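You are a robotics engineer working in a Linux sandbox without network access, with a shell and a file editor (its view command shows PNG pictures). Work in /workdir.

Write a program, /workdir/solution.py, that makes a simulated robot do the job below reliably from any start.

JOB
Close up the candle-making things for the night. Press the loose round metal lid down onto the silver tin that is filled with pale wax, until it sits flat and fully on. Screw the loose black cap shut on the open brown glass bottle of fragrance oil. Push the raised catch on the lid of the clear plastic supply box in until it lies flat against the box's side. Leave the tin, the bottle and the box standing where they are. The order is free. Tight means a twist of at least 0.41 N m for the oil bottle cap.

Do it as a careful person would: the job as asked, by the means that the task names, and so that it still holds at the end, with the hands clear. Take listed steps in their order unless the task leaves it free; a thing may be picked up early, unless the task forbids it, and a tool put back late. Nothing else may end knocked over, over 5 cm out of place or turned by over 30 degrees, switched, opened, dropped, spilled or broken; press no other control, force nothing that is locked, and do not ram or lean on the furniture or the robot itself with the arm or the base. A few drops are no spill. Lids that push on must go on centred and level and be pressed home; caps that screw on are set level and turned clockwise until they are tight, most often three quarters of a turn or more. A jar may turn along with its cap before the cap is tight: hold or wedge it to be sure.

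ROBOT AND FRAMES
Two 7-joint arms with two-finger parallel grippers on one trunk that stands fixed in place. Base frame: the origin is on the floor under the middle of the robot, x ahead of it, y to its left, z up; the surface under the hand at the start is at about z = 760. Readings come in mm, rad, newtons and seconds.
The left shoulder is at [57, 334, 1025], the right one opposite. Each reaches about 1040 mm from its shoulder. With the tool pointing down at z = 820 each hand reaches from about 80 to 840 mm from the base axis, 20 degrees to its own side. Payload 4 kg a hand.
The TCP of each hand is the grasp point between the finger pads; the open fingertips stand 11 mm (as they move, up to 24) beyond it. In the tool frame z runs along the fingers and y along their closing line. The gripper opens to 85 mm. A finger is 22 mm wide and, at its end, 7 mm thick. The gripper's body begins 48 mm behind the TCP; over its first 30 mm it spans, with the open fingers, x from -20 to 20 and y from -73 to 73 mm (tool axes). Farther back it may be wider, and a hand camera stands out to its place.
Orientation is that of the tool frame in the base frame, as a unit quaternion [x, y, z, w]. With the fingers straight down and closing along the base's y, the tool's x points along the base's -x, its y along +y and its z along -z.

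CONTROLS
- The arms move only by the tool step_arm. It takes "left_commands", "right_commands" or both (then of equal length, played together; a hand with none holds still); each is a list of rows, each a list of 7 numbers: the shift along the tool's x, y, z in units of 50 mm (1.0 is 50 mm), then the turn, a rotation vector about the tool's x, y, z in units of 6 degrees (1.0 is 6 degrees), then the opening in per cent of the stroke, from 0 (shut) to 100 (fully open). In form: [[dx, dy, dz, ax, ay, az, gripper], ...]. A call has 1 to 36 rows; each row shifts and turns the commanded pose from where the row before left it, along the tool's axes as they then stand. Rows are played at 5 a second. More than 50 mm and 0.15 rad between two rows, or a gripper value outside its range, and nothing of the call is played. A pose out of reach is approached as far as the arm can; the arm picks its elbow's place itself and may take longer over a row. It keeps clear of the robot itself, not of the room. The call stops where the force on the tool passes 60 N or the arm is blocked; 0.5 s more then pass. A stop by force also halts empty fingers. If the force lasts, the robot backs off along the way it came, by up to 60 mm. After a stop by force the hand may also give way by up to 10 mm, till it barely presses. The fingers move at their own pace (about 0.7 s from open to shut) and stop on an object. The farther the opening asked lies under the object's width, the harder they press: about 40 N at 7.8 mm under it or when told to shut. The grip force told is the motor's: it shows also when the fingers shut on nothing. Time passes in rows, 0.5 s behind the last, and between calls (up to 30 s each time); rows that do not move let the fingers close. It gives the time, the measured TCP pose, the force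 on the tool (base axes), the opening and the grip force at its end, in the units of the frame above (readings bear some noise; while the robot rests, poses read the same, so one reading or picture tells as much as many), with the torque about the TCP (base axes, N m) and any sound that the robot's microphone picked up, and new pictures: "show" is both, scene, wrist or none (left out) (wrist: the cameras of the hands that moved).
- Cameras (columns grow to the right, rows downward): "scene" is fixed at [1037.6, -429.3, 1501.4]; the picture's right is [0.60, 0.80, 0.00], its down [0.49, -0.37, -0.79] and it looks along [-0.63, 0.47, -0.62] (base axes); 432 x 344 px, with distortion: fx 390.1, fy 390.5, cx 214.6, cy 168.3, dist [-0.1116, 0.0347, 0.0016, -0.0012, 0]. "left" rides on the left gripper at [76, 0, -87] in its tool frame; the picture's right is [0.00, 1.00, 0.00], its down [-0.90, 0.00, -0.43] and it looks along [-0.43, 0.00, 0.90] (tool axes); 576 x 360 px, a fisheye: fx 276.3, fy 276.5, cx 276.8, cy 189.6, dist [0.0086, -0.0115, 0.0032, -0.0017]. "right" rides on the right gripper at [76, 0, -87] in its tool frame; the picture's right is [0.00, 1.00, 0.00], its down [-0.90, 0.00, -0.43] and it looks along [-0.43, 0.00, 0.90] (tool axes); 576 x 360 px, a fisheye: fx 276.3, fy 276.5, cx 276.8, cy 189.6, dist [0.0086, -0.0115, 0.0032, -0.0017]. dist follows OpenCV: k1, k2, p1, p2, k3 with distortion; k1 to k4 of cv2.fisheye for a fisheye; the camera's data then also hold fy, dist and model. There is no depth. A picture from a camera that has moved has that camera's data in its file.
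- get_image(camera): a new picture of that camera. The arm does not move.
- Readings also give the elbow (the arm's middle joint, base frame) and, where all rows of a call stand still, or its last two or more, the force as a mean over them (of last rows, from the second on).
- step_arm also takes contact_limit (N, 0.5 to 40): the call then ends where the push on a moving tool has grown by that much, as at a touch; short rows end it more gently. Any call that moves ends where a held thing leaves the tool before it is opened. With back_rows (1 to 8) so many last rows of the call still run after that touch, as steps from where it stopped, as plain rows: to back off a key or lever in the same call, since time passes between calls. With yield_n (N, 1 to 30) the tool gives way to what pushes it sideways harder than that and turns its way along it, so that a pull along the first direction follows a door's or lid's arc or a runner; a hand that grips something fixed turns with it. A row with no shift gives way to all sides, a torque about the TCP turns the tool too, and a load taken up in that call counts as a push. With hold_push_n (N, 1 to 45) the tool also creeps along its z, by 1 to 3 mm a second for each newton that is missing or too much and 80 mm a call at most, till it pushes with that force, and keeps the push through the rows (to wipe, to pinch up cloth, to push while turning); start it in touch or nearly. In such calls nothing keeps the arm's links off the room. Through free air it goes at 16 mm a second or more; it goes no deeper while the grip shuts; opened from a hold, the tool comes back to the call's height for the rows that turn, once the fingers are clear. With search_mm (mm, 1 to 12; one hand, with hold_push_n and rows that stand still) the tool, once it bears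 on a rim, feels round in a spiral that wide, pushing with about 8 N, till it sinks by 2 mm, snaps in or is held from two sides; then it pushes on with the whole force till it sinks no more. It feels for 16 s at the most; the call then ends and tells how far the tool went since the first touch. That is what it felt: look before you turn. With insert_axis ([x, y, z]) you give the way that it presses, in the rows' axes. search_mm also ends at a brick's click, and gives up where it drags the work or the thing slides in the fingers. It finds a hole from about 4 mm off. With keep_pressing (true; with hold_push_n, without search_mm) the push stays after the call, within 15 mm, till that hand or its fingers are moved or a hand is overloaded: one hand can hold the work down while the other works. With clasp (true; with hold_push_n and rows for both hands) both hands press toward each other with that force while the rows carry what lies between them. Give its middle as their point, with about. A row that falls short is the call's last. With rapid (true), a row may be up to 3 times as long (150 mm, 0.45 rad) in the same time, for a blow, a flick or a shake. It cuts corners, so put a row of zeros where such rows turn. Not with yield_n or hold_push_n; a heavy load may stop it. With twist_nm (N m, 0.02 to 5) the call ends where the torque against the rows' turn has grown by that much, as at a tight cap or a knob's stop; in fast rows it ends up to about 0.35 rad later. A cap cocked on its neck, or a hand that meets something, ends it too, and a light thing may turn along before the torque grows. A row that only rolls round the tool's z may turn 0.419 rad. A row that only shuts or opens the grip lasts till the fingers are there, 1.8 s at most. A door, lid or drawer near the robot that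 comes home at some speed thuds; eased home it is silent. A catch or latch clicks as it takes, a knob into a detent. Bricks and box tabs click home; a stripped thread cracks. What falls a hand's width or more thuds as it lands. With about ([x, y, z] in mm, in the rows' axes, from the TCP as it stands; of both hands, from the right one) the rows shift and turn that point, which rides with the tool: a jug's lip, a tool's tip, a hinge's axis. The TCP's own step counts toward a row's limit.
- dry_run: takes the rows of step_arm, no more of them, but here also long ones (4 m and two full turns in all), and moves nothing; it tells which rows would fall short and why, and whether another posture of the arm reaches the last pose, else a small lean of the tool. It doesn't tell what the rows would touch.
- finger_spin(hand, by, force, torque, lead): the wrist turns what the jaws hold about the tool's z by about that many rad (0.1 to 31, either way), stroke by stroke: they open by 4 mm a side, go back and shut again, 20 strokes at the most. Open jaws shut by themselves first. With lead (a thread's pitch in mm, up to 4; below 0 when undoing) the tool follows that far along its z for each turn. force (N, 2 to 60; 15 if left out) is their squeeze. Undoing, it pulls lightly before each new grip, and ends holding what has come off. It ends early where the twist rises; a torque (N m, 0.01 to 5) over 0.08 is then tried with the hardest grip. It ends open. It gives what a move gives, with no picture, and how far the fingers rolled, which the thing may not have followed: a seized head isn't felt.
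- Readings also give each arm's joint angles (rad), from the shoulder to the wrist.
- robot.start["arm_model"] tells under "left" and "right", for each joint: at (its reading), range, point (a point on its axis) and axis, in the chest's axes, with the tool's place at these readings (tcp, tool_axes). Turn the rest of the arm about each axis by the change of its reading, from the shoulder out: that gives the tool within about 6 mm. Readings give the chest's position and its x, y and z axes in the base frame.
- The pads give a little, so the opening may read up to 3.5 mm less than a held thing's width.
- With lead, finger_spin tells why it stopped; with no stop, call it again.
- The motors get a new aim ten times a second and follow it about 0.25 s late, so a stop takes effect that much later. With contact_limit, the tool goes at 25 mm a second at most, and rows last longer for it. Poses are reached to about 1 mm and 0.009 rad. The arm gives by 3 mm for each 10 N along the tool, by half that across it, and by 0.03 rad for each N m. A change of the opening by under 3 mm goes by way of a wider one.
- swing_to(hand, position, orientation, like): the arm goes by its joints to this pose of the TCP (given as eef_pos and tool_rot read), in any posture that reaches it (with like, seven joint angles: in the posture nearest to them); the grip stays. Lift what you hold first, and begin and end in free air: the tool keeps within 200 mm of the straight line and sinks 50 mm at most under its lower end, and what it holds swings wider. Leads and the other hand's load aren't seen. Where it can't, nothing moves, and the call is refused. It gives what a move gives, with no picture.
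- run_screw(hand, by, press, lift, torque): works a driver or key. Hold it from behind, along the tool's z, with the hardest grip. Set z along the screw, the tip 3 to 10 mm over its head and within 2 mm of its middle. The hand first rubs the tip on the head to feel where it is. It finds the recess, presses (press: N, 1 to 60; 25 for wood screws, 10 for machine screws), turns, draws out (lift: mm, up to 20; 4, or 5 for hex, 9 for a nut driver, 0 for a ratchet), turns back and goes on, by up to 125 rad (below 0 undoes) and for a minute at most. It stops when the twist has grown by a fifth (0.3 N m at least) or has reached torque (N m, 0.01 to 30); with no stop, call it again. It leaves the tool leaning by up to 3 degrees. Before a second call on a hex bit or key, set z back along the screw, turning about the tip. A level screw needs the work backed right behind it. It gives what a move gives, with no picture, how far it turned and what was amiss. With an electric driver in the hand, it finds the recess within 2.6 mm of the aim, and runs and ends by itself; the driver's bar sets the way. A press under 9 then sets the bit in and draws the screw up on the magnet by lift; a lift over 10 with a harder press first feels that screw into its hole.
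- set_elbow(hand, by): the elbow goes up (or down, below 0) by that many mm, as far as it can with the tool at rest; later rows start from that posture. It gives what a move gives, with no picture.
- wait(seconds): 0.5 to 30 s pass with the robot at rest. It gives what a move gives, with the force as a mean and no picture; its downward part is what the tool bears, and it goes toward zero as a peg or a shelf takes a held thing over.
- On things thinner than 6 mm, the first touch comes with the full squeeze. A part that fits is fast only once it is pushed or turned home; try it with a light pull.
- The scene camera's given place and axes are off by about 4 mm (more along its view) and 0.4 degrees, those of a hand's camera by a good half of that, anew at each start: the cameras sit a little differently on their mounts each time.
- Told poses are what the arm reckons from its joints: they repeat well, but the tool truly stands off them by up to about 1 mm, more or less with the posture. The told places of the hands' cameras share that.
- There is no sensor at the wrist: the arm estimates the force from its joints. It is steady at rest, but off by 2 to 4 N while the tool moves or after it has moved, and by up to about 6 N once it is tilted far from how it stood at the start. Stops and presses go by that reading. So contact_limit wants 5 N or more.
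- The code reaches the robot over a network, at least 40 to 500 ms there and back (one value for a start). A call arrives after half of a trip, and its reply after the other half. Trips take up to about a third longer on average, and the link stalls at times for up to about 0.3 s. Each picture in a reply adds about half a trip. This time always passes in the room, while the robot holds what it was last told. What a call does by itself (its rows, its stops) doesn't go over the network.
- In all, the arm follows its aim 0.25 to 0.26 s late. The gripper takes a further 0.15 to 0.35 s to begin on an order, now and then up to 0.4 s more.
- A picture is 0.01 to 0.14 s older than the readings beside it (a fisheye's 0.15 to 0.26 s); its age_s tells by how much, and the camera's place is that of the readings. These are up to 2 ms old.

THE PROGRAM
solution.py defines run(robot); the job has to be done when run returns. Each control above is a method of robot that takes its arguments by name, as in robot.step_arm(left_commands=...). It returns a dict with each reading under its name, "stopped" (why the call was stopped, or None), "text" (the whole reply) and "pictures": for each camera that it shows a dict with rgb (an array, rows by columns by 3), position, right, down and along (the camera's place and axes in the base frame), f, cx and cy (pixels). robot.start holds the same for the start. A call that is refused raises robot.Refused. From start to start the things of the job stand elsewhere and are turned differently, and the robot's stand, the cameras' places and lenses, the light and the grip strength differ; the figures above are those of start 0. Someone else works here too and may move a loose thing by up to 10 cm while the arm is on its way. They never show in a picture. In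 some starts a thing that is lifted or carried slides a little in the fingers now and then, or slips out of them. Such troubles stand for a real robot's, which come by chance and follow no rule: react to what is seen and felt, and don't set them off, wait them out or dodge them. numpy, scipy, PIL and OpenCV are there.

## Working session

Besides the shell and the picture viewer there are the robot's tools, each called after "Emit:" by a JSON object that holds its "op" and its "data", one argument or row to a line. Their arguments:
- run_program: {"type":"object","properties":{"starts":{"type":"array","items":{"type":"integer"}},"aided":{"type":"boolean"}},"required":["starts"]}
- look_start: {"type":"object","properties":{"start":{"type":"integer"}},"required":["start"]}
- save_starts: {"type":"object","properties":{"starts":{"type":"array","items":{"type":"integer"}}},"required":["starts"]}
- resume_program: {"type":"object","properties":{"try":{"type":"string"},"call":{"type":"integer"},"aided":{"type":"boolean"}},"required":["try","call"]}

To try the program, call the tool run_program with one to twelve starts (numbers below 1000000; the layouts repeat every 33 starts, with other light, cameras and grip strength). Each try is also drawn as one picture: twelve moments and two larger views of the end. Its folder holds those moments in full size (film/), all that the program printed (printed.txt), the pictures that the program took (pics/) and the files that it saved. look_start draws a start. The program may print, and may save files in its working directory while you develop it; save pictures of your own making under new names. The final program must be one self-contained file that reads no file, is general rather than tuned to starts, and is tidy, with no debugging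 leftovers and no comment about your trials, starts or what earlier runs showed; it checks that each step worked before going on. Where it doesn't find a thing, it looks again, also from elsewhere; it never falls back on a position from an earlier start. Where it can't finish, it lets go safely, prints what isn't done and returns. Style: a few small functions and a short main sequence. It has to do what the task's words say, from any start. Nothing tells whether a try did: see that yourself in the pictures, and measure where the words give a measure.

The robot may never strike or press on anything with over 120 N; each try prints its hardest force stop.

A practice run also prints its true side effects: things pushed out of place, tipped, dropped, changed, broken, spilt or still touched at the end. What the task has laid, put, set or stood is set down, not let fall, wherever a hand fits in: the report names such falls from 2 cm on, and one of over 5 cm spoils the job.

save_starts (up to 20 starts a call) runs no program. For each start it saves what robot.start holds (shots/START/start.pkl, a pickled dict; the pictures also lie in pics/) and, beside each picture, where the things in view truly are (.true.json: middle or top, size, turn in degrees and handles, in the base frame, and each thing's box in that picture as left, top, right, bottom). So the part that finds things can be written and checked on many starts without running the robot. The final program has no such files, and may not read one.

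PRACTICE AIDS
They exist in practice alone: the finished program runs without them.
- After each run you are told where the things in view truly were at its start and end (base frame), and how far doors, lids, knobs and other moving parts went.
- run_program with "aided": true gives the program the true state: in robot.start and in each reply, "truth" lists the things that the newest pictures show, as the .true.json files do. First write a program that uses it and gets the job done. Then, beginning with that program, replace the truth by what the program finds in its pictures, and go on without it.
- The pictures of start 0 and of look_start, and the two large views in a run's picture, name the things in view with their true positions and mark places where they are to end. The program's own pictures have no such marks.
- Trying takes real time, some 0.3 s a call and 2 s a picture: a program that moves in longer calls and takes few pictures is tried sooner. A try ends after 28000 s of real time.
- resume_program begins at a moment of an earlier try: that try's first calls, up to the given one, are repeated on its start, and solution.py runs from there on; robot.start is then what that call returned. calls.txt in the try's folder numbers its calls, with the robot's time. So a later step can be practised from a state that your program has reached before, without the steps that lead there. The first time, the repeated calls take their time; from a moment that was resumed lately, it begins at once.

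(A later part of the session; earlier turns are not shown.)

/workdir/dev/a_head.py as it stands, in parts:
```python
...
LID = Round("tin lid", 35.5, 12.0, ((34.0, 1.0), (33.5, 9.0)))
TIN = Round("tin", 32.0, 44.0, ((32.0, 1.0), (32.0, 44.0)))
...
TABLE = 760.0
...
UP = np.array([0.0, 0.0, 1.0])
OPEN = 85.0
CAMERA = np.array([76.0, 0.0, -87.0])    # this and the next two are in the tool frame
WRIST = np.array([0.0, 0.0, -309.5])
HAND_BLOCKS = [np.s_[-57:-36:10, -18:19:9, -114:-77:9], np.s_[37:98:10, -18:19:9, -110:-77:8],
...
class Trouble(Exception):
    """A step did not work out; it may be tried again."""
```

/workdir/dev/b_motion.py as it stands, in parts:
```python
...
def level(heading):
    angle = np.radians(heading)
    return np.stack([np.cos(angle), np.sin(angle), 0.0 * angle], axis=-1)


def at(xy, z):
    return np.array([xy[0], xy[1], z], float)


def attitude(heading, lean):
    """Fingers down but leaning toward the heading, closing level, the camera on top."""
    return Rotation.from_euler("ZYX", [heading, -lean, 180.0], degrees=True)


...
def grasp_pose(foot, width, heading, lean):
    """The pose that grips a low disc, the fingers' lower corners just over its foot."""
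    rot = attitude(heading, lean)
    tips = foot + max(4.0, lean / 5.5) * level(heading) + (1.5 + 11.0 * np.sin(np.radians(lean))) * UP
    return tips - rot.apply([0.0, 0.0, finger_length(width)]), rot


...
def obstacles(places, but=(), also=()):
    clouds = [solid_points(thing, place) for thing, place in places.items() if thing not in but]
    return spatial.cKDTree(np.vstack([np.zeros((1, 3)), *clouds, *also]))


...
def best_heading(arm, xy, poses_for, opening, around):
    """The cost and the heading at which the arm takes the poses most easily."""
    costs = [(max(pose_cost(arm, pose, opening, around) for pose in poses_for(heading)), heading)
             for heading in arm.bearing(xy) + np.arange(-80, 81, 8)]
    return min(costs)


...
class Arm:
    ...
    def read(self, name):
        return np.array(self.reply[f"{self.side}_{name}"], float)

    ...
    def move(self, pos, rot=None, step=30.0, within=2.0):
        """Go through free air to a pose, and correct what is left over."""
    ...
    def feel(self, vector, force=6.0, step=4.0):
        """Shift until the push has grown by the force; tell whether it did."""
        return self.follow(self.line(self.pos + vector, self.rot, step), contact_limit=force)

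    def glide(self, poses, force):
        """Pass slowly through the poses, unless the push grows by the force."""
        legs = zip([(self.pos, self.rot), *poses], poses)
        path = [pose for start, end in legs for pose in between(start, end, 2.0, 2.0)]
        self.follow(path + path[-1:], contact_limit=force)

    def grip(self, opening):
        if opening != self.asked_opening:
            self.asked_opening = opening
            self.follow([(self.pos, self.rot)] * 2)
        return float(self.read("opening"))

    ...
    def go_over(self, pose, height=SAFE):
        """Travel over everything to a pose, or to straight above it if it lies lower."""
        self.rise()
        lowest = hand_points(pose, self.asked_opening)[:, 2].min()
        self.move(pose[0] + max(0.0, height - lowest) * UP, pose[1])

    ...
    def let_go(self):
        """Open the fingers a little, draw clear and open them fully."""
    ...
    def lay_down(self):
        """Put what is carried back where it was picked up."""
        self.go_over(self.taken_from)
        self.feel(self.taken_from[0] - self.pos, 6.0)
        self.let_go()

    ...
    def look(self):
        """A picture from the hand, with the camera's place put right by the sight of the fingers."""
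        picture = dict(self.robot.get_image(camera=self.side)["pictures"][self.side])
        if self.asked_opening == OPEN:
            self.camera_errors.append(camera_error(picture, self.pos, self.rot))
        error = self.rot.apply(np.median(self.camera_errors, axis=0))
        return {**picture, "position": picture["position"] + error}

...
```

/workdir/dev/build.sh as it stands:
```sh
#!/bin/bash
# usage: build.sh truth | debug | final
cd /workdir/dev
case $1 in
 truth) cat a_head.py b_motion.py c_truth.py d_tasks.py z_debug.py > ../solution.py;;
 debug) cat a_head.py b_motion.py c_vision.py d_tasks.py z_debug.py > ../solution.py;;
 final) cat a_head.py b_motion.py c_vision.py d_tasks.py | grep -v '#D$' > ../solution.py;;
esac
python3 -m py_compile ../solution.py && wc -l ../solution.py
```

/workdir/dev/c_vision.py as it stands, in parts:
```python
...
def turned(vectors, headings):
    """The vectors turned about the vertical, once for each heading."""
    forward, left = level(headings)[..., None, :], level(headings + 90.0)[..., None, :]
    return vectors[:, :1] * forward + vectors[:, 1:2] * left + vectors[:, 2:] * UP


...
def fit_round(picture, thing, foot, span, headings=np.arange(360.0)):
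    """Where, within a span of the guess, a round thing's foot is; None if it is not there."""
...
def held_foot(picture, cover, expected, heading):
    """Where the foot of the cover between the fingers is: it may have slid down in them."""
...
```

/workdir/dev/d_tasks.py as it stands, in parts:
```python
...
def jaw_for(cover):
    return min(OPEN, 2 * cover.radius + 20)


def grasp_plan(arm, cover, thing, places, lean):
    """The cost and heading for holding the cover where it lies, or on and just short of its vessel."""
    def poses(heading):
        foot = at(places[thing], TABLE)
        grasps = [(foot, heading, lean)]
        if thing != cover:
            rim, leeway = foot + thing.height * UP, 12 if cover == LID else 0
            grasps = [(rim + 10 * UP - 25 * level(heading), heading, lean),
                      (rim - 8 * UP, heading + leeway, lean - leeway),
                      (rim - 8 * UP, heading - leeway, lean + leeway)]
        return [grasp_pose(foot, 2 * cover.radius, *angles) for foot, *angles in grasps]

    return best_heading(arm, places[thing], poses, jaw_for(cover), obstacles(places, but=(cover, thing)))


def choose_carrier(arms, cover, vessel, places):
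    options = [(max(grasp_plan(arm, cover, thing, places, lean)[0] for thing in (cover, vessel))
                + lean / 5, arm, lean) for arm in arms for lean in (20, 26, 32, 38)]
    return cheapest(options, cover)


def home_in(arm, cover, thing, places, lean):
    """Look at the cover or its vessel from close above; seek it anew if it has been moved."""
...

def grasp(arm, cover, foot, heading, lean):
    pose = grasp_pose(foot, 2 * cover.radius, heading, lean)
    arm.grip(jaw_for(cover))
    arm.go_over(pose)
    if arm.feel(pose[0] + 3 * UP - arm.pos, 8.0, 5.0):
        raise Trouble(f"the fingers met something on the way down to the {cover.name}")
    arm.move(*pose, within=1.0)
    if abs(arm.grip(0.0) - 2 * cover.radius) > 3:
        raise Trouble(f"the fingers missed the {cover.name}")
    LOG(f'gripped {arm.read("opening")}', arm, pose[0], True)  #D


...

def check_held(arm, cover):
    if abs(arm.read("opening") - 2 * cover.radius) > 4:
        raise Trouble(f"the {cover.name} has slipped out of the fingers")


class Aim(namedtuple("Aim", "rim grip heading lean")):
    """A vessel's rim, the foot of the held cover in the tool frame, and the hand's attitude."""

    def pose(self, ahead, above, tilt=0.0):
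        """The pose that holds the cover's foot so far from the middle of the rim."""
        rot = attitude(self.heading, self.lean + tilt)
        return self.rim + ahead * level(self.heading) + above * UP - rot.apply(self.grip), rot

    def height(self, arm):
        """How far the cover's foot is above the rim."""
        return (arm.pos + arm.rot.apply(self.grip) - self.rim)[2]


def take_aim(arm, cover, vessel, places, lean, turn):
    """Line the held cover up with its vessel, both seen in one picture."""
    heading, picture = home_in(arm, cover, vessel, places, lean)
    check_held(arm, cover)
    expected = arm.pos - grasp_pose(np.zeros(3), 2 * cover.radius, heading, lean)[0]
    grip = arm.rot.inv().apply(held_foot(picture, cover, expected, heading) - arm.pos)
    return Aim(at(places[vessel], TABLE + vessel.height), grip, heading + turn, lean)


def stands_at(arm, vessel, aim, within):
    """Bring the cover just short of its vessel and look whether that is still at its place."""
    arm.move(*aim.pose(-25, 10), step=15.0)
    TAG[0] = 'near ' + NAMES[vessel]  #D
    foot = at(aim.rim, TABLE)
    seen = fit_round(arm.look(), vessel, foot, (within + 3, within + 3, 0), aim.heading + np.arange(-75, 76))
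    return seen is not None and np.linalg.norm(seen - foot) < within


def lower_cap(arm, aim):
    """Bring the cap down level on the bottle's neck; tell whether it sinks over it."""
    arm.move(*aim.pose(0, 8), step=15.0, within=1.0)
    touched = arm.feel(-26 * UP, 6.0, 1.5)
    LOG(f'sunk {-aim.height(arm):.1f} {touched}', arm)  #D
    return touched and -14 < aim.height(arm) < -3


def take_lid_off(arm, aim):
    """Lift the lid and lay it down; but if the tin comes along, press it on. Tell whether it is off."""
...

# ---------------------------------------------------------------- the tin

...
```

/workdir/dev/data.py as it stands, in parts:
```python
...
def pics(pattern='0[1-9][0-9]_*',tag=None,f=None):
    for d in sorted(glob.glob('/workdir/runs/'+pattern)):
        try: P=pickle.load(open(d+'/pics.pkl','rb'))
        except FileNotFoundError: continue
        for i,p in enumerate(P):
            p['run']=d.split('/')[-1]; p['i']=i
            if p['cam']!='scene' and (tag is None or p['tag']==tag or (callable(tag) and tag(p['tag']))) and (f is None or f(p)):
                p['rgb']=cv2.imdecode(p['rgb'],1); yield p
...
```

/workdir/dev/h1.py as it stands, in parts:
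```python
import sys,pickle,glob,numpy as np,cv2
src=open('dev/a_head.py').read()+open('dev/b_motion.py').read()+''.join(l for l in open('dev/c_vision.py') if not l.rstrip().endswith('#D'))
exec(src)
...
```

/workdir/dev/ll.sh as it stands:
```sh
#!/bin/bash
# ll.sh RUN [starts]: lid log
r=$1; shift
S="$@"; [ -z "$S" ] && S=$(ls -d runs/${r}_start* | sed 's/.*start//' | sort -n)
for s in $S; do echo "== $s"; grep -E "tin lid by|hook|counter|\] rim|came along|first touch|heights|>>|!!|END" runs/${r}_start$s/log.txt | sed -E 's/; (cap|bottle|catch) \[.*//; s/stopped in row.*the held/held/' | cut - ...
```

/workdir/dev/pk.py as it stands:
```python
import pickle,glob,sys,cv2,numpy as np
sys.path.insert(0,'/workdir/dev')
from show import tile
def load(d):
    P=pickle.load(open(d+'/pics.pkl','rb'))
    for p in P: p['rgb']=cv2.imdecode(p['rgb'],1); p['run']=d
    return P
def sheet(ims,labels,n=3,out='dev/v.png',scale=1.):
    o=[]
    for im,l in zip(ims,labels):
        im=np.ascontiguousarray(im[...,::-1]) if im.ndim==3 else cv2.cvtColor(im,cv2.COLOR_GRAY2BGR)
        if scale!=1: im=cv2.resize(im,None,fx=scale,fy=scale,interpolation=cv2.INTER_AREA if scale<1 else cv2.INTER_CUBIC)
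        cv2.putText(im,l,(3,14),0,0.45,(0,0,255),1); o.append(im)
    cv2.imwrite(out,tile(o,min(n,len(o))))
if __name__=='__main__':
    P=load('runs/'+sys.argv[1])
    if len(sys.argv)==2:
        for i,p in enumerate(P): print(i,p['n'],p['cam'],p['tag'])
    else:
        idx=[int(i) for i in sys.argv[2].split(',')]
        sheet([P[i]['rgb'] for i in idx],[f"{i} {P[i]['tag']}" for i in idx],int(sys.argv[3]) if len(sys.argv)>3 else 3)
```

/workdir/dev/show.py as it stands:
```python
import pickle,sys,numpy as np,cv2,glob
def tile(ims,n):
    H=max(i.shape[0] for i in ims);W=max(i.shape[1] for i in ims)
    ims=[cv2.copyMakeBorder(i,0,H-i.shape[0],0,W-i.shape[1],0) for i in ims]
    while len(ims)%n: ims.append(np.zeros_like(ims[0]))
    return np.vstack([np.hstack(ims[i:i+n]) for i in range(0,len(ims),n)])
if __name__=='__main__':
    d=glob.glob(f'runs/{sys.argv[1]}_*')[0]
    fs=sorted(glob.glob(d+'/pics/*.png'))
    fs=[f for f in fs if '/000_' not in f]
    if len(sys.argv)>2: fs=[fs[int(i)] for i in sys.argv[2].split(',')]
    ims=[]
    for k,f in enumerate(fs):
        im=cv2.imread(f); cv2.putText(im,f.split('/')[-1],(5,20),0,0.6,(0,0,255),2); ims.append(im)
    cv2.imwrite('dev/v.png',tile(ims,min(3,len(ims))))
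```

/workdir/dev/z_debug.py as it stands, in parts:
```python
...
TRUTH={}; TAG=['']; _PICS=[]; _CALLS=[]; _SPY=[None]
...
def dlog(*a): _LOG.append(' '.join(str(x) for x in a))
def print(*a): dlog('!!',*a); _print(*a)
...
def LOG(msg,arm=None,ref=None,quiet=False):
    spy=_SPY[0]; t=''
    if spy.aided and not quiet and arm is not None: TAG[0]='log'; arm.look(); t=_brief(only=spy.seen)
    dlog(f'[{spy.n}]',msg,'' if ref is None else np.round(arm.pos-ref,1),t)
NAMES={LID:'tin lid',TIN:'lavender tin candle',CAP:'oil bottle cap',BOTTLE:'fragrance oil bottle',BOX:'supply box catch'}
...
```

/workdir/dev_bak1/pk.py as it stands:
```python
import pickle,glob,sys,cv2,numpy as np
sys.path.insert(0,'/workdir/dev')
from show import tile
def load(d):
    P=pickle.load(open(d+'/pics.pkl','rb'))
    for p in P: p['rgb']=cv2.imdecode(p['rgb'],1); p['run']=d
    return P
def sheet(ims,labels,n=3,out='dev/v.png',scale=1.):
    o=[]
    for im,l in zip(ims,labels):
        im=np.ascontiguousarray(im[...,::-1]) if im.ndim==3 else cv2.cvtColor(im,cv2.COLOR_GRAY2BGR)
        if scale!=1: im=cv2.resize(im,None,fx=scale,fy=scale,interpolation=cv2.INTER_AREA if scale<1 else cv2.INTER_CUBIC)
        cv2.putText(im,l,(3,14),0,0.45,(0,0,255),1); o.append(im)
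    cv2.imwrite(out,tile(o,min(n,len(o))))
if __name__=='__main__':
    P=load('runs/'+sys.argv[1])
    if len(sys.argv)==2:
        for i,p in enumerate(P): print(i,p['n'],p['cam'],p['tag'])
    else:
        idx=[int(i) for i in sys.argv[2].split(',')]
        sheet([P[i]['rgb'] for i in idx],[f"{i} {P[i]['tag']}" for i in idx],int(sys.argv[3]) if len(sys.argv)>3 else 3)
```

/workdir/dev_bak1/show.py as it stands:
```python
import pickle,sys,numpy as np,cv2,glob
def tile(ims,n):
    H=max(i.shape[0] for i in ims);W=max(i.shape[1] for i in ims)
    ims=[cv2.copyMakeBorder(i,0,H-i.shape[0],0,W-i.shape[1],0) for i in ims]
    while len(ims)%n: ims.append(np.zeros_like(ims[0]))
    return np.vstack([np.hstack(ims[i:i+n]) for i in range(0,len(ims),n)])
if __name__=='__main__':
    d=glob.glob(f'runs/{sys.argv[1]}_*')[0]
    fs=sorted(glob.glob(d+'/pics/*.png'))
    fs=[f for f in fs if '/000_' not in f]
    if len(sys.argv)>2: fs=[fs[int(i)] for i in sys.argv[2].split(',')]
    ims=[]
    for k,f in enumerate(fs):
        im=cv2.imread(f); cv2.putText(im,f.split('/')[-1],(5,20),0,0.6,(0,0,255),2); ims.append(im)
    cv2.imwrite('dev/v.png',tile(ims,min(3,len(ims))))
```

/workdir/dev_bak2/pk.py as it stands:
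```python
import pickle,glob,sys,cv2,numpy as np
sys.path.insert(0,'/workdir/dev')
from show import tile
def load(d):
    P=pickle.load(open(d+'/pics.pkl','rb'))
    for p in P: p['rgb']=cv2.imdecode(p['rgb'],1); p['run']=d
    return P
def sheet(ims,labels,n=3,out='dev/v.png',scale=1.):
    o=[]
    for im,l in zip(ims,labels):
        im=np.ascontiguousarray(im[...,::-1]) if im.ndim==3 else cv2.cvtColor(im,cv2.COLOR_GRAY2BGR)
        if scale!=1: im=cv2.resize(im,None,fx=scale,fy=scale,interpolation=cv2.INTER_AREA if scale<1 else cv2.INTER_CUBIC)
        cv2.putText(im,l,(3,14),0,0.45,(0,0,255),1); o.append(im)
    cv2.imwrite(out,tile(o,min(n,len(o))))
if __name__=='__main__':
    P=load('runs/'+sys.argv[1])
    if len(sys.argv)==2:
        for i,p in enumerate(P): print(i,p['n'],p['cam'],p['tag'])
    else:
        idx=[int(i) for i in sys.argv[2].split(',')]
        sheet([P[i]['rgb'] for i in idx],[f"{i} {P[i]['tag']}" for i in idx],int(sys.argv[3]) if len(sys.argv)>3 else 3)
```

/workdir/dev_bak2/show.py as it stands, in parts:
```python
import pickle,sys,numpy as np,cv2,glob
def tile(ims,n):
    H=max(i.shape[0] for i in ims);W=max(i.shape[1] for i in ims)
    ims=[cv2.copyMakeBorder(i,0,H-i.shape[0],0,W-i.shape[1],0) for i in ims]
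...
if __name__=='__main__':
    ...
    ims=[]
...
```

```bash
cd /workdir; python3 dev/pk.py 035_start18 | grep -v survey | tr '\n' ';'; echo; python3 dev/pk.py 035_start17 | tr '\n' ';'; echo; grep -E "fit|grip" runs/035_start18/log.txt | sed -n 14,24p | cut -c1-120;  grep -E "fit|grip|survey" runs/035_start17/log.txt | cut -c1-150; grep -h -E "END" runs/02[0-7]_start3/log.txt | cut -c1-100; grep -h gripped runs/035_start*/log.txt | cut -c1-20 | tr '\n' ' '
```

```text
6 16 left inspect tin lid;7 24 left inspect lavender tin candle held;8 27 left near lavender tin candle;9 32 left log;10 35 left inspect lavender tin candle held;11 38 left near lavender tin candle;12 43 left log;13 46 left log;14 49 left near lavender tin candle;15 56 left inspect tin lid;16 63 left inspect lavender tin candle held;17 65 left inspect lavender tin candle held;18 68 left near lavender tin candle;19 73 left log;20 76 left inspect lavender tin candle held;21 79 left near lavender tin candle;22 85 left log;23 88 left inspect lavender tin candle held;24 91 left near lavender tin candle;25 96 left log;26 99 left log;27 102 left near lavender tin candle;28 104 left log;29 109 left inspect lavender tin candle held;30 111 left inspect lavender tin candle held;37 132 left inspect tin lid;38 139 left inspect lavender tin candle held;39 142 left near lavender tin candle;40 147 left log;41 151 left inspect tin lid on;42 172 left log;43 175 scene end;
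0 4 left survey;1 6 left survey;2 8 left survey;3 10 right survey;4 12 right survey;5 14 right survey;6 16 left inspect tin lid;7 23 left inspect lavender tin candle held;8 26 left near lavender tin candle;9 31 left log;10 34 left inspect lavender tin candle held;11 37 left near lavender tin candle;12 42 left log;13 45 left inspect lavender tin candle held;14 48 left near lavender tin candle;15 54 left log;16 57 left inspect lavender tin candle held;17 59 left inspect lavender tin candle held;18 62 left near lavender tin candle;19 67 left log;20 77 left survey;21 79 left survey;22 81 left survey;23 83 right survey;24 85 right survey;25 87 right survey;26 89 left survey;27 91 left survey;28 93 left survey;29 95 left survey;30 97 right survey;31 99 right survey;32 101 right survey;33 103 right survey;34 105 left inspect tin lid on;35 109 left survey;36 111 left survey;37 113 left survey;38 115 right survey;39 117 right survey;40 119 right survey;41 121 left survey;42 123 left survey;43 125 left survey;44 127 left survey;45 129 right survey;46 131 right survey;47 133 right survey;48 135 right survey;49 138 left inspect tin lid on;50 141 scene end;
   [65] fit tin lid 282 0.65 moved [-0.6  1.1  2.5] err [-1.   1.3 -0.6]
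   [68] fit tin 151 0.63 moved [-1.1 -0.7  0. ] err [-0.9 -0.2  0. ]
   [76] fit tin 360 0.55 moved [ 5.4 -2.5  0. ] err [-0.4 -0.   0. ]
   [76] fit tin lid 282 0.56 moved [-0.4  0.6 -2.8] err [-0.5  0.5 -1.3]
   [79] fit tin 151 0.62 moved [-1.6 -0.3  0. ] err [-2.1 -0.4  0. ]
   [88] fit tin 360 0.55 moved [-5.4 -1.5  0. ] err [0.2 0.5 0. ]
   [88] fit tin lid 282 0.52 moved [-0.6  0.8 -4.8] err [0.1 1.3 0.7]
   [91] fit tin 151 0.58 moved [-1.7  0.7  0. ] err [-1.5  1.2  0. ]
   [102] fit tin 151 0.70 moved [ 9.  -2.9  0. ] err [-0.9 -1.3  0. ]
   [109] fit tin 360 0.51 moved [14.4 -3.1  0. ] err [0.5 0.4 0. ]
   [111] fit tin 360 0.58 moved [-0.8  0.2  0. ] err [-0.3  0.6  0. ]
survey | tin 0.89/0.41 e1 | box 0.83/0.43 e1 | bottle 0.87/0.28 e3 | lid 0.63/0.25 e1 | cap 0.99/0.52 e0
   [16] fit tin lid 360 0.53 moved [-0.5  0.9  0. ] err [0.5 0.4 0. ]
[20] gripped 69.3 [-0.1 -0.2  0. ] 
   [23] fit tin 360 0.45 moved [0.9 0.7 0. ] err [-0.1  0.2  0. ]
   [23] fit tin lid 282 0.57 moved [-0.8  0.5 -2.8] err [-0.4 -0.   0.3]
   [26] fit tin 151 0.63 moved [ 0.6 -0.1  0. ] err [0.5 0.  0. ]
   [34] fit tin 360 0.44 moved [ 6.6 -1.8  0. ] err [ 0.5 -0.6  0. ]
   [34] fit tin lid 282 0.55 moved [-0.1 -0.2 -3.5] err [-0.5  0.3 -1. ]
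   [37] fit tin 151 0.53 moved [0.  0.6 0. ] err [ 0.5 -0.   0. ]
   [45] fit tin 360 0.41 moved [-7.5 -0.3  0. ] err [-0.9 -0.9  0. ]
   [45] fit tin lid 282 0.54 moved [ 0.1 -0.1 -5.1] err [0.3 0.2 0.1]
   [48] fit tin 151 0.48 moved [-0.4  1.5  0. ] err [-1.3  0.6  0. ]
   [57] fit tin 360 0.46 moved [12.1 -4.7  0. ] err [0.2 0.4 0. ]
   [59] fit tin 360 0.48 moved [-0.6  0.   0. ] err [-0.4  0.4  0. ]
   [59] fit tin lid 282 0.42 moved [-1.8  0.3  8.8] err [-3.   1.1 12.3]
   [62] fit tin 151 0.50 moved [-1.1 -1.3  0. ] err [-1.5 -0.9  0. ]
survey | tin 0.64/0.37 e0 | box 0.83/0.45 e1 | bottle 0.88/0.28 e3 | lid 0.38/0.25 e8 | cap 0.99/0.49 e0
survey | tin 0.64/0.34 e0 | box 0.77/0.41 e1 | bottle 0.85/0.51 e3 | lid 0.35/0.25 e8 | cap 0.96/0.46 e0
   [105] fit tin lid 360 0.35 moved [ 1.5 -1.5  0. ] err [40.5 29.5 13. ]
survey | tin 0.64/0.36 e0 | box 0.83/0.44 e1 | bottle 0.88/0.28 e3 | lid 0.37/0.27 e7 | cap 0.99/0.49 e0
survey | tin 0.65/0.34 e2 | box 0.78/0.41 e1 | bottle 0.85/0.50 e3 | lid 0.34/0.25 e8 | cap 0.96/0.46 e0
   [138] fit tin lid 360 0.30 moved [ 1.3 -5.3  0. ] err [40.3 27.2 13. ]
END lid [774, 10, 766] y-128 t180; candle [704, 40, 782] y123 t0; cap [591, -73, 837] y-105 t0; bott
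[21] gripped 68.8 [- [22] gripped 69.7 [  [20] gripped 70.0 [  [20] gripped 70.0 [- [20] gripped 69.2 [  [20] gripped 70.1 [- [20] gripped 69.3 [- [21] gripped 71.2 [  [60] gripped 70.5 [0 [136] gripped 70.9 [ [23] gripped 68.9 [- [20] gripped 68.9 [  [70] gripped 68.9 [- [20] gripped 69.0 [0 [20] gripped 70.4 [0 
```

```bash
cd /workdir; for s in 0 1 2 3 7 9 12 14 15 16 17 18; do echo "$s: $(grep -E 'gripped|fit tin lid 282|left the tool' runs/035_start$s/log.txt | sed -E 's/.*gripped ([0-9.]+).*/G\1/; s/.*\[([0-9]+)\] fit tin lid 282 ([0-9.]+) moved \[ *[-0-9.]+ +[-0-9.]+ +([-0-9.]+) *\] err \[ *[-0-9.]+ +[-0-9.]+ +([-0-9.]+) *\]/\3(\4)/; s/.*left the tool.*/LOST/' | tr '\n' ' ')"; done; python3 - <<'E'
import pickle,numpy as np
from scipy.spatial.transform import Rotation as R
for run in ('035_start3','035_start17','035_start18','035_start7','035_start12','035_start0'):
    P=pickle.load(open(f'runs/{run}/pics.pkl','rb')); C={c[0]:c for c in pickle.load(open(f'runs/{run}/calls.pkl','rb'))}
    print(run, [c[3]['left_grasp_force'] for c in C.values() if 'left_opening' in c[3] and 60<c[3]['left_opening']<75][:1])
    o=[]
    for p in P:
        if p['cam']=='left' and 60<p['opening']<75 and 'tin lid' in p['seen']:
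            t=p['truth']['tin lid']; d=np.array(t['centre'])-p['tcp']; r=R.from_quat(p['rot']); y=r.apply([0,1,0]); f=np.cross(y,[0,0,1])
            o.append(f"{p['n']}:{p['tag'][:3]} f{d@f:.0f} z{d[2]:.0f} t{t['tilt']}")
    print('   ',' | '.join(o))
E
```

```text
0: G68.8 2.1(-1.1) 
1: G69.7 3.5(-0.4) 
2: G68.9 2.2(-0.3) 
3: G68.9 1.2(-1.2) 1.3(-1.2) LOST LOST G68.9 1.9(0.2) 1.2(-1.2) LOST LOST LOST 
7: G69.0 -0.6(-0.) -1.2(-1.) -1.1(-0.4) 
9: G70.4 2.2(-0.9) 
12: G70.0 1.6(-1.1) -2.2(-1.4) -3.9(-0.2) 
14: G70.0 3.1(-0.5) 4.(0.8) 
15: G69.2 1.5(-1.5) 1.8(-1.9) 1.6(-1.8) 
16: G70.1 2.1(-1.1) 
17: G69.3 -2.8(0.3) -3.5(-1.) -5.1(0.1) 8.8(12.3) LOST LOST 
18: G71.2 2.1(-1.3) 0.4(-2.8) G70.5 2.5(-0.6) -2.8(-1.3) -4.8(0.7) G70.9 2.1(-0.9) 
035_start3 [33.2]
    23:ins f-3 z-15 t0 | 26:nea f-3 z-14 t1 | 31:log f-3 z-14 t2 | 34:ins f-3 z-15 t0 | 37:nea f-3 z-14 t0 | 44:log f-3 z-14 t1 | 73:ins f-3 z-16 t0 | 76:nea f-3 z-16 t0 | 81:log f-3 z-15 t2 | 84:ins f-3 z-15 t0 | 87:nea f-3 z-21 t3
035_start17 [32.8]
    23:ins f-2 z-20 t2 | 26:nea f-2 z-20 t2 | 31:log f-3 z-20 t2 | 34:ins f-3 z-20 t0 | 37:nea f-3 z-22 t3 | 42:log f-2 z-22 t5 | 45:ins f-2 z-23 t3 | 48:nea f-2 z-22 t3 | 54:log f-3 z-21 t18 | 57:ins f-3 z-21 t16 | 59:ins f-4 z-21 t16 | 62:nea f-3 z-21 t16 | 67:log f-3 z-20 t19
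035_start18 [37.2]
    24:ins f-2 z-14 t1 | 27:nea f-2 z-13 t0 | 32:log f-2 z-14 t5 | 35:ins f-2 z-14 t3 | 38:nea f-2 z-14 t3 | 43:log f-1 z-13 t12 | 46:log f-3 z-13 t17 | 49:nea f-0 z-13 t19 | 63:ins f-1 z-14 t0 | 65:ins f-2 z-14 t0 | 68:nea f-2 z-14 t0 | 73:log f-1 z-14 t3 | 76:ins f-1 z-18 t1 | 79:nea f-1 z-18 t1 | 85:log f-1 z-18 t2 | 88:ins f-1 z-22 t4 | 91:nea f-1 z-22 t4 | 96:log f-2 z-21 t12 | 99:log f0 z-22 t12 | 102:nea f-2 z-22 t18 | 104:log f-2 z-22 t18 | 109:ins f-2 z-21 t18 | 111:ins f-3 z-22 t18 | 139:ins f-0 z-14 t1 | 142:nea f0 z-14 t0 | 147:log f-1 z-14 t2
035_start7 [38.6]
    23:ins f-2 z-18 t1 | 26:nea f-2 z-19 t2 | 31:log f-3 z-18 t2 | 34:ins f-4 z-18 t1 | 37:nea f-3 z-18 t1 | 42:log f-2 z-18 t3 | 45:ins f-3 z-18 t1 | 47:ins f-2 z-18 t1 | 50:nea f-2 z-19 t1 | 55:log f-4 z-18 t1
035_start12 [38.3]
    23:ins f-1 z-14 t1 | 26:nea f-1 z-13 t1 | 33:log f-1 z-17 t4 | 36:ins f-0 z-18 t1 | 39:nea f-1 z-17 t1 | 44:log f-0 z-20 t3 | 47:ins f-1 z-21 t1 | 50:nea f-2 z-21 t1 | 56:log f-2 z-20 t0
035_start0 [39.4]
    24:ins f-1 z-14 t0 | 27:nea f-1 z-14 t0 | 32:log f-2 z-14 t2
```

```bash
cd /workdir; python3 - <<'E'
import pickle,numpy as np,glob
from scipy.spatial.transform import Rotation as R
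def hd(p):
    y=R.from_quat(p['rot']).apply([0,1,0]); return np.degrees(np.arctan2(y[1],y[0]))-90
for run in sorted(glob.glob('runs/028_start*')+glob.glob('runs/035_start*')):
    P=pickle.load(open(f'{run}/pics.pkl','rb'))
    for a,b in zip(P,P[1:]):
        if a['tag']=='inspect tin lid' and 'held' in b['tag']:
            w=lambda x:(x+15)%30-15
            print(run[5:],f"before {w(a['truth']['tin lid']['yaw']-hd(a)):.0f} after {w(b['truth']['tin lid']['yaw']-hd(b)):.0f} open {b['opening']}")
E
```

```text
028_start10 before 12 after 12 open 69.2
028_start11 before -13 after -15 open 68.6
028_start13 before 13 after 14 open 68.8
028_start14 before -9 after -10 open 70.0
028_start16 before -10 after -11 open 70.1
028_start3 before 15 after -14 open 68.9
028_start32 before 15 after 15 open 68.9
028_start4 before 13 after 13 open 69.2
028_start5 before 13 after 14 open 68.8
028_start6 before -11 after -12 open 69.7
028_start7 before 12 after 13 open 69.0
028_start8 before 13 after 14 open 68.9
035_start0 before 14 after -15 open 68.8
035_start1 before 12 after 12 open 69.7
035_start12 before 9 after -11 open 70.0
035_start14 before -9 after -10 open 70.0
035_start15 before -12 after -14 open 69.2
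035_start16 before -10 after -14 open 68.8
035_start17 before 13 after -15 open 68.7
035_start18 before -2 after -3 open 71.2
035_start18 before -7 after -12 open 69.5
035_start18 before -6 after -15 open 68.8
035_start2 before 13 after 14 open 68.9
035_start3 before 15 after -15 open 68.9
035_start3 before -14 after -14 open 68.9
035_start7 before 12 after -15 open 68.6
035_start9 before 8 after 8 open 70.4
```

```bash
cd /workdir; python3 - <<'E'
p='dev/d_tasks.py'; s=open(p).read()
old=s[s.index('def grasp_plan('):s.index('def choose_carrier(')]
new='''def grasp_plan(arm, cover, thing, places, lean):
    """The cost and heading for holding the cover where it lies, or on and just short of its vessel."""
    turn, tilt = (15, 12) if cover == LID else (0, 0)

    def poses(heading):
        foot = at(places[thing], TABLE)
        grasps = [(foot, heading + turn, lean), (foot, heading - turn, lean)]
        if thing != cover:
            rim = foot + thing.height * UP
            grasps = [(rim + 10 * UP - 25 * level(heading), heading, lean),
                      (rim - 8 * UP, heading + turn, lean - tilt),
                      (rim - 8 * UP, heading - turn, lean + tilt)]
        return [grasp_pose(foot, 2 * cover.radius, *angles) for foot, *angles in grasps]

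    return best_heading(arm, places[thing], poses, jaw_for(cover), obstacles(places, but=(cover, thing)))


'''
s=s.replace(old,new)
old=s[s.index('def grasp('):s.index('def check_held(')]
new='''def reach_round(arm, thing, foot, heading, lean):
    """Lower the open fingers on either side of a thing, down to a foot."""
    pose = grasp_pose(foot, 2 * thing.radius, heading, lean)
    arm.grip(jaw_for(thing))
    arm.go_over(pose)
    if arm.feel(pose[0] + 3 * UP - arm.pos, 8.0, 5.0):
        raise Trouble(f"the fingers met something on the way down to the {thing.name}")


def facing(arm, thing, foot, heading, lean):
    """The nearest heading at which the pads lie flat on two of the lid's or the tin's twelve facets."""
    turns, widths = np.array([-10, 0, 10]), []
    for turn in turns:
        arm.move(*grasp_pose(foot, 2 * thing.radius, heading + turn, lean), within=1.0)
        widths.append(arm.grip(2 * thing.radius - 6))
        arm.grip(jaw_for(thing))
    found = heading + np.angle(-np.dot(widths, np.exp(12j * np.radians(turns))), deg=True) / 12
    y0 = TRUTH[NAMES[thing]]['yaw'] if TRUTH else 0  #D
    LOG(f'facing {thing.name} {widths} {heading:.0f} -> {found:.1f}', arm)  #D
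    if TRUTH: dlog('   facing: was', ((y0 - found) % 30 - 15).round(1), 'is', ((TRUTH[NAMES[thing]]['yaw'] - found) % 30 - 15).round(1))  #D
    return found


def tin_facing(arm, places, lean):
    heading, _ = home_in(arm, LID, TIN, places, lean)
    foot = at(places[TIN], TABLE + TIN.height - 14)
    reach_round(arm, TIN, foot, heading, lean)
    return facing(arm, TIN, foot, heading, lean)


def pick_up(arm, cover, places, lean):
    heading, _ = home_in(arm, cover, cover, places, lean)
    foot = at(places[cover], TABLE)
    reach_round(arm, cover, foot, heading, lean)
    if cover == LID:
        heading = facing(arm, LID, foot, heading, lean)
    arm.move(*grasp_pose(foot, 2 * cover.radius, heading, lean), within=1.0)
    if abs(arm.grip(0.0) - 2 * cover.radius) > 3.5:
        raise Trouble(f"the fingers missed the {cover.name}")
    LOG(f'gripped {arm.read("opening")}', arm, None, True)  #D
    arm.taken_from = arm.pos, arm.rot


'''
s=s.replace(old,new)
old=s[s.index('class Aim('):s.index('# ---------------------------------------------------------------- the tin')]
new='''class Aim(namedtuple("Aim", "rim grip heading lean")):
    """A vessel's rim, the foot of the held cover in the tool frame, and the hand's attitude."""

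    def pose(self, ahead, above, tilt=0.0, aside=0.0):
        """The pose that holds the cover's foot so far from the middle of the rim."""
        rot = attitude(self.heading, self.lean + tilt)
        foot = self.rim + turned(np.array([[ahead, aside, above]]), self.heading)[0]
        return foot - rot.apply(self.grip), rot

    def height(self, arm):
        """How far the cover's foot is above the rim."""
        return (arm.pos + arm.rot.apply(self.grip) - self.rim)[2]


def take_aim(arm, cover, vessel, places, lean):
    """Line the held cover up with its vessel, both seen in one picture; tell how far it has slid."""
    heading, picture = home_in(arm, cover, vessel, places, lean)
    check_held(arm, cover)
    expected = arm.pos - grasp_pose(np.zeros(3), 2 * cover.radius, heading, lean)[0]
    foot = held_foot(picture, cover, expected, heading)
    rim = at(places[vessel], TABLE + vessel.height)
    return Aim(rim, arm.rot.inv().apply(foot - arm.pos), heading, lean), (expected - foot)[2]


def stands_at(arm, vessel, aim, within):
    """Bring the cover just short of its vessel and look whether that is still at its place."""
    arm.move(*aim.pose(-25, 16), step=15.0)
    TAG[0] = 'near ' + NAMES[vessel]  #D
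    foot, arc = at(aim.rim, TABLE), aim.heading + np.arange(-75, 76)
    seen = fit_round(arm.look(), vessel, foot, (within + 3, within + 3, 0), arc)
    return seen is not None and np.linalg.norm(seen - foot) < within


def lower_cap(arm, aim):
    """Bring the cap down level on the bottle's neck; tell whether it sinks over it."""
    arm.move(*aim.pose(0, 12), step=15.0, within=1.0)
    touched = arm.feel(-30 * UP, 6.0, 1.5)
    LOG(f'sunk {-aim.height(arm):.1f} {touched}', arm)  #D
    return touched and -14 < aim.height(arm) < -3


def take_lid_off(arm, aim):
    """Lift the lid and lay it down; but if the tin comes along, leave it on. Tell whether it is off."""
    arm.move(*aim.pose(0, 16), step=5.0)
    if stands_at(arm, TIN, aim, 14.0):
        arm.lay_down()
        return True
    arm.move(*aim.pose(0, 16), step=5.0)
    LOG('tin came along', arm)  #D
    return not arm.feel(-30 * UP, 10.0, 2.0)


def hook_lid(arm, aim, slid, side):
    """Hook the tilted lid's edge over the tin's rim, draw the tin into it and fold the lid down.

    Tell whether it is on. One that has slid far or tipped in the fingers is laid down again.
    """
    arm.move(*aim.pose(0, 14, aside=12), step=15.0, within=1.0)
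    arm.feel(-22 * UP, 5.0, 1.5)
    check_held(arm, LID)
    rim = aim.height(arm)  #D
    if not -5 < slid + aim.height(arm) < MOST_SLIDE:
        LOG(f'rim {rim:.1f} slid {slid:.1f}', arm)  #D
        arm.lay_down()
        return False
    aim = aim._replace(rim=aim.rim + aim.height(arm) * UP)
    hook = [(-9, 3, 0), (-9, 3, 12), (3, 3, 12), (4, -2, 2)]
    arm.glide([aim.pose(0, 3, aside=12)]
              + [aim.pose(side * ahead, above, side * tilt) for ahead, above, tilt in hook], 15.0)
    arm.feel(-18 * UP, 7.0, 1.5)
    aim = aim._replace(rim=aim.rim + 4 * side * level(aim.heading))
    LOG(f'hook {side} rim {rim:.1f} slid {slid:.1f} sunk {-aim.height(arm):.1f}', arm)  #D
    if aim.height(arm) > -1.5:
        return False
    if aim.height(arm) > -6.5:
        arm.glide([aim.pose(0, aim.height(arm) - 2, -6 * side)], 15.0)
        arm.feel(-10 * UP, 10.0, 1.5)
        LOG(f'   countered, sunk {-aim.height(arm):.1f}', arm)  #D
    return aim.height(arm) < -6.5 or not take_lid_off(arm, aim)


def put_on(arms, cover, vessel, places):
    """Put the loose cover on its vessel; while it does not sink, try again with it turned a little."""
    arm, lean = choose_carrier(arms, cover, vessel, places)
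    dlog(cover.name, 'by', arm.side, lean)  #D
    facet = tin_facing(arm, places, lean) if cover == LID else None
    turns = iter(zip((1, -1) * 4, (0, 0, 6, -6, 12, -12, 0, 15)))
    for _ in range(8):
        if not arm.taken_from:
            pick_up(arm, cover, places, lean)
        aim, slid = take_aim(arm, cover, vessel, places, lean)
        if cover == LID:
            if slid > MOST_SLIDE:
                dlog('slid', slid)  #D
                arm.lay_down()
                continue
            side, turn = next(turns)
            aim = aim._replace(heading=aim.heading + (facet + turn - aim.heading + 15) % 30 - 15)
        arm.go_over(aim.pose(-25, 16))
        if not stands_at(arm, vessel, aim, 3.5):
            continue
        if hook_lid(arm, aim, slid, side) if cover == LID else lower_cap(arm, aim):
            arm.let_go()
            del places[cover]
            return
    raise Trouble(f"the {cover.name} would not go on the {vessel.name}")


'''
s=s.replace(old,new)
open(p,'w').write(s)
p='dev/a_head.py'; s=open(p).read()
s=s.replace("OPEN = 85.0\n","OPEN = 85.0\nMOST_SLIDE = 7.0             # a lid that has slid farther down in the fingers is gripped anew\n")
open(p,'w').write(s)
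E
sed -i 's/hook|counter/hook|facing|slid|counter/' dev/ll.sh
cat dev/plan_test.py; bash dev/build.sh debug; python3 dev/plan_test.py 2>&1 | cut -c1-150 | tail -35
```

```text
import sys
exec(open('/workdir/solution.py').read())
import json,pickle,time
def layout(s):
    T={}
    for c in ['scene','left','right']:
        for t in json.load(open(f'/workdir/shots/{s}/pics/000_{c}.true.json'))['things']: T[t['name']]=t
    pv=np.array(T['supply box catch']['pivot'][:2])
    return {TIN:at(T['lavender tin candle']['centre'],0),BOTTLE:at(T['fragrance oil bottle']['centre'],0),LID:at(pv+[-26,420],0),CAP:at(pv+[-26,250],0),BOX:np.r_[pv,0.]}
class Rb: start={}
arms=[Arm(Rb,'left'),Arm(Rb,'right')]; arms[0].partner=arms[1]; arms[1].partner=arms[0]
def plan(P):
    P=dict(P); o=''
    for c,v in((LID,TIN),(CAP,BOTTLE)):
        a,l=choose_carrier(arms,c,v,P); o+=f' | {a.side[0]} {l} '+' '.join(f'{x[0]:.0f}/{x[1]-a.bearing(P[t_]):.0f}' for t_ in (c,v) for x in [grasp_plan(a,c,t_,P,l)]); del P[c]
    a,h,l=choose_presser(arms,P); o+=f' | press {a.side[0]} {l}'
    h,hd,th,l,sw=choose_holder(arms,P); o+=f' | hold {h.side[0]} {hd}({hd-h.bearing(P[BOTTLE]):.0f}) c{pose_cost(h,hold_pose(P[BOTTLE],hd),62.,obstacles(P,but=(BOTTLE,))):.0f} top {th-sw}..{th}({th-sw/2-h.partner.bearing(P[BOTTLE]):.0f}) lean {l} {_LOG[-1][12:]}'
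    return o
if __name__=='__main__':
    H=spatial.cKDTree(hand_points(hold_pose((0,0),0.),40.))
    for lean in (0,8,16,24,32,40): print(lean,[round(H.query(hand_points(turn_pose((0,0),h,lean),44.))[0].min()) for h in range(0,131,5)])
    for s in range(33):
        t=time.time(); print(s,plan(layout(s)),f'{time.time()-t:.1f}s')
1064 ../solution.py
32 [0, 0, 1, 1, 1, 1, 2, 2, 1, 1, 2, 2, 2, 1, 3, 1, 4, 6, 11, 11, 12, 13, 13, 13, 12, 13, 13]
40 [0, 1, 1, 2, 2, 2, 2, 2, 2, 2, 1, 1, 2, 1, 2, 2, 6, 11, 11, 11, 12, 13, 14, 13, 13, 13, 13]
0  | l 20 0/0 0/0 | l 20 0/0 0/0 | press l 8 | hold l -20(7) c0 top 70..90(55) lean 32 36.8 1.6s
1  | l 26 0/0 0/0 | l 20 0/16 0/0 | press l 14 | hold r 45(16) c0 top -90..-45(-44) lean 32 26.6 1.2s
2  | l 20 0/0 4/-56 | l 20 0/0 0/0 | press l 8 | hold r 50(17) c0 top -95..-50(-53) lean 24 23.6 1.4s
3  | l 26 0/0 0/0 | l 20 0/0 0/0 | press l 14 | hold l -50(-12) c0 top 55..100(51) lean 16 22.1 1.6s
4  | l 20 0/0 0/0 | r 20 0/0 0/0 | press l 8 | hold l -50(-22) c1 top 45..90(44) lean 32 26.3 1.2s
5  | l 38 0/0 0/0 | l 20 0/0 0/0 | press l 26 | hold r 50(25) c1 top -110..-65(-51) lean 16 22.0 1.3s
6  | l 20 0/0 1/-16 | l 20 0/0 0/0 | press l 14 | hold l -50(-16) c0 top 55..100(52) lean 16 22.3 1.5s
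7  | l 26 0/0 1/-16 | l 26 0/0 0/0 | press l 20 | hold r 25(-1) c0 top -80..-60(-46) lean 40 38.2 1.1s
8  | l 20 0/0 0/0 | l 20 0/-8 0/0 | press l 8 | hold r 50(23) c1 top -110..-65(-51) lean 16 22.0 1.4s
9  | l 32 0/0 0/0 | l 20 0/0 0/0 | press l 20 | hold l -50(-23) c1 top 45..90(42) lean 24 25.3 1.1s
10  | l 32 0/0 1/-8 | l 26 0/0 0/0 | press l 20 | hold r 50(17) c0 top -65..-35(-37) lean 40 31.7 0.9s
11  | l 26 0/0 0/0 | r 20 1/-24 0/0 | press l 14 | hold l -50(-17) c0 top 50..95(52) lean 24 23.6 1.3s
12  | l 20 0/0 0/0 | l 20 0/0 0/0 | press l 8 | hold l -50(-19) c0 top 55..100(47) lean 16 22.1 1.4s
13  | l 20 1/-8 0/0 | r 20 1/24 0/0 | press l 8 | hold l -50(-27) c1 top 55..100(41) lean 16 22.2 1.4s
14  | l 20 2/-24 0/0 | l 26 0/0 0/0 | press l 8 | hold l -40(-16) c0 top 45..75(35) lean 40 31.6 1.1s
15  | l 20 0/0 3/-48 | r 20 0/0 0/0 | press l 8 | hold r 50(19) c0 top -100..-55(-53) lean 16 22.5 1.5s
16  | l 20 4/80 0/0 | r 26 0/0 1/8 | press l 8 | hold l -50(-20) c1 top 35..65(35) lean 40 32.2 1.0s
17  | l 26 0/0 0/0 | l 20 0/0 0/0 | press l 14 | hold r 50(20) c0 top -95..-50(-50) lean 24 23.9 1.3s
18  | l 20 3/-48 0/0 | r 20 0/0 0/0 | press l 8 | hold l -50(-25) c1 top 55..100(41) lean 16 22.0 1.5s
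19  | l 32 0/0 1/-8 | r 20 0/0 0/0 | press l 20 | hold l -50(-19) c0 top 40..85(43) lean 32 26.9 1.1s
20  | l 20 1/-16 0/0 | r 20 0/0 0/0 | press l 8 | hold r 50(25) c1 top -110..-65(-53) lean 16 22.1 1.4s
21  | l 20 0/0 0/0 | l 20 0/0 0/0 | press l 8 | hold r 50(19) c2 top -85..-40(-44) lean 32 27.7 1.2s
22  | l 26 0/0 0/0 | l 20 0/0 0/0 | press l 14 | hold l -50(-11) c0 top 55..100(52) lean 16 22.1 1.4s
23  | l 20 0/0 0/0 | l 20 0/0 0/0 | press l 8 | hold r 50(15) c0 top -90..-45(-51) lean 24 24.7 1.2s
24  | l 20 0/0 1/-16 | l 20 0/0 0/0 | press l 14 | hold l -50(-24) c1 top 55..100(48) lean 16 23.0 1.4s
25  | l 38 6/-32 0/0 | r 20 0/8 0/0 | press l 8 | hold l -50(-28) c1 top 55..100(38) lean 16 22.0 1.5s
26  | l 20 0/0 1/-16 | r 20 0/0 0/8 | press l 14 | hold l -50(-21) c1 top 55..100(51) lean 16 22.5 1.3s
27  | l 20 0/0 1/-16 | l 20 0/0 0/0 | press l 14 | hold r 45(15) c0 top -90..-45(-45) lean 32 27.2 1.3s
28  | l 20 2/24 0/0 | r 20 2/40 0/0 | press l 8 | hold l -50(-21) c1 top 55..100(42) lean 16 21.9 1.5s
29  | l 32 0/0 1/-8 | l 20 2/-48 0/0 | press l 20 | hold l -50(-23) c1 top 55..100(48) lean 16 22.6 1.3s
30  | l 32 0/0 0/0 | l 20 0/0 0/0 | press l 20 | hold r 50(21) c1 top -110..-65(-54) lean 16 22.0 1.4s
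31  | l 26 0/0 0/0 | r 20 1/24 0/0 | press l 14 | hold r 50(20) c0 top -100..-55(-53) lean 16 22.5 1.4s
32  | l 20 0/0 0/0 | l 20 0/0 0/0 | press l 8 | hold r 50(12) c0 top -90..-45(-54) lean 24 24.8 1.4s
```

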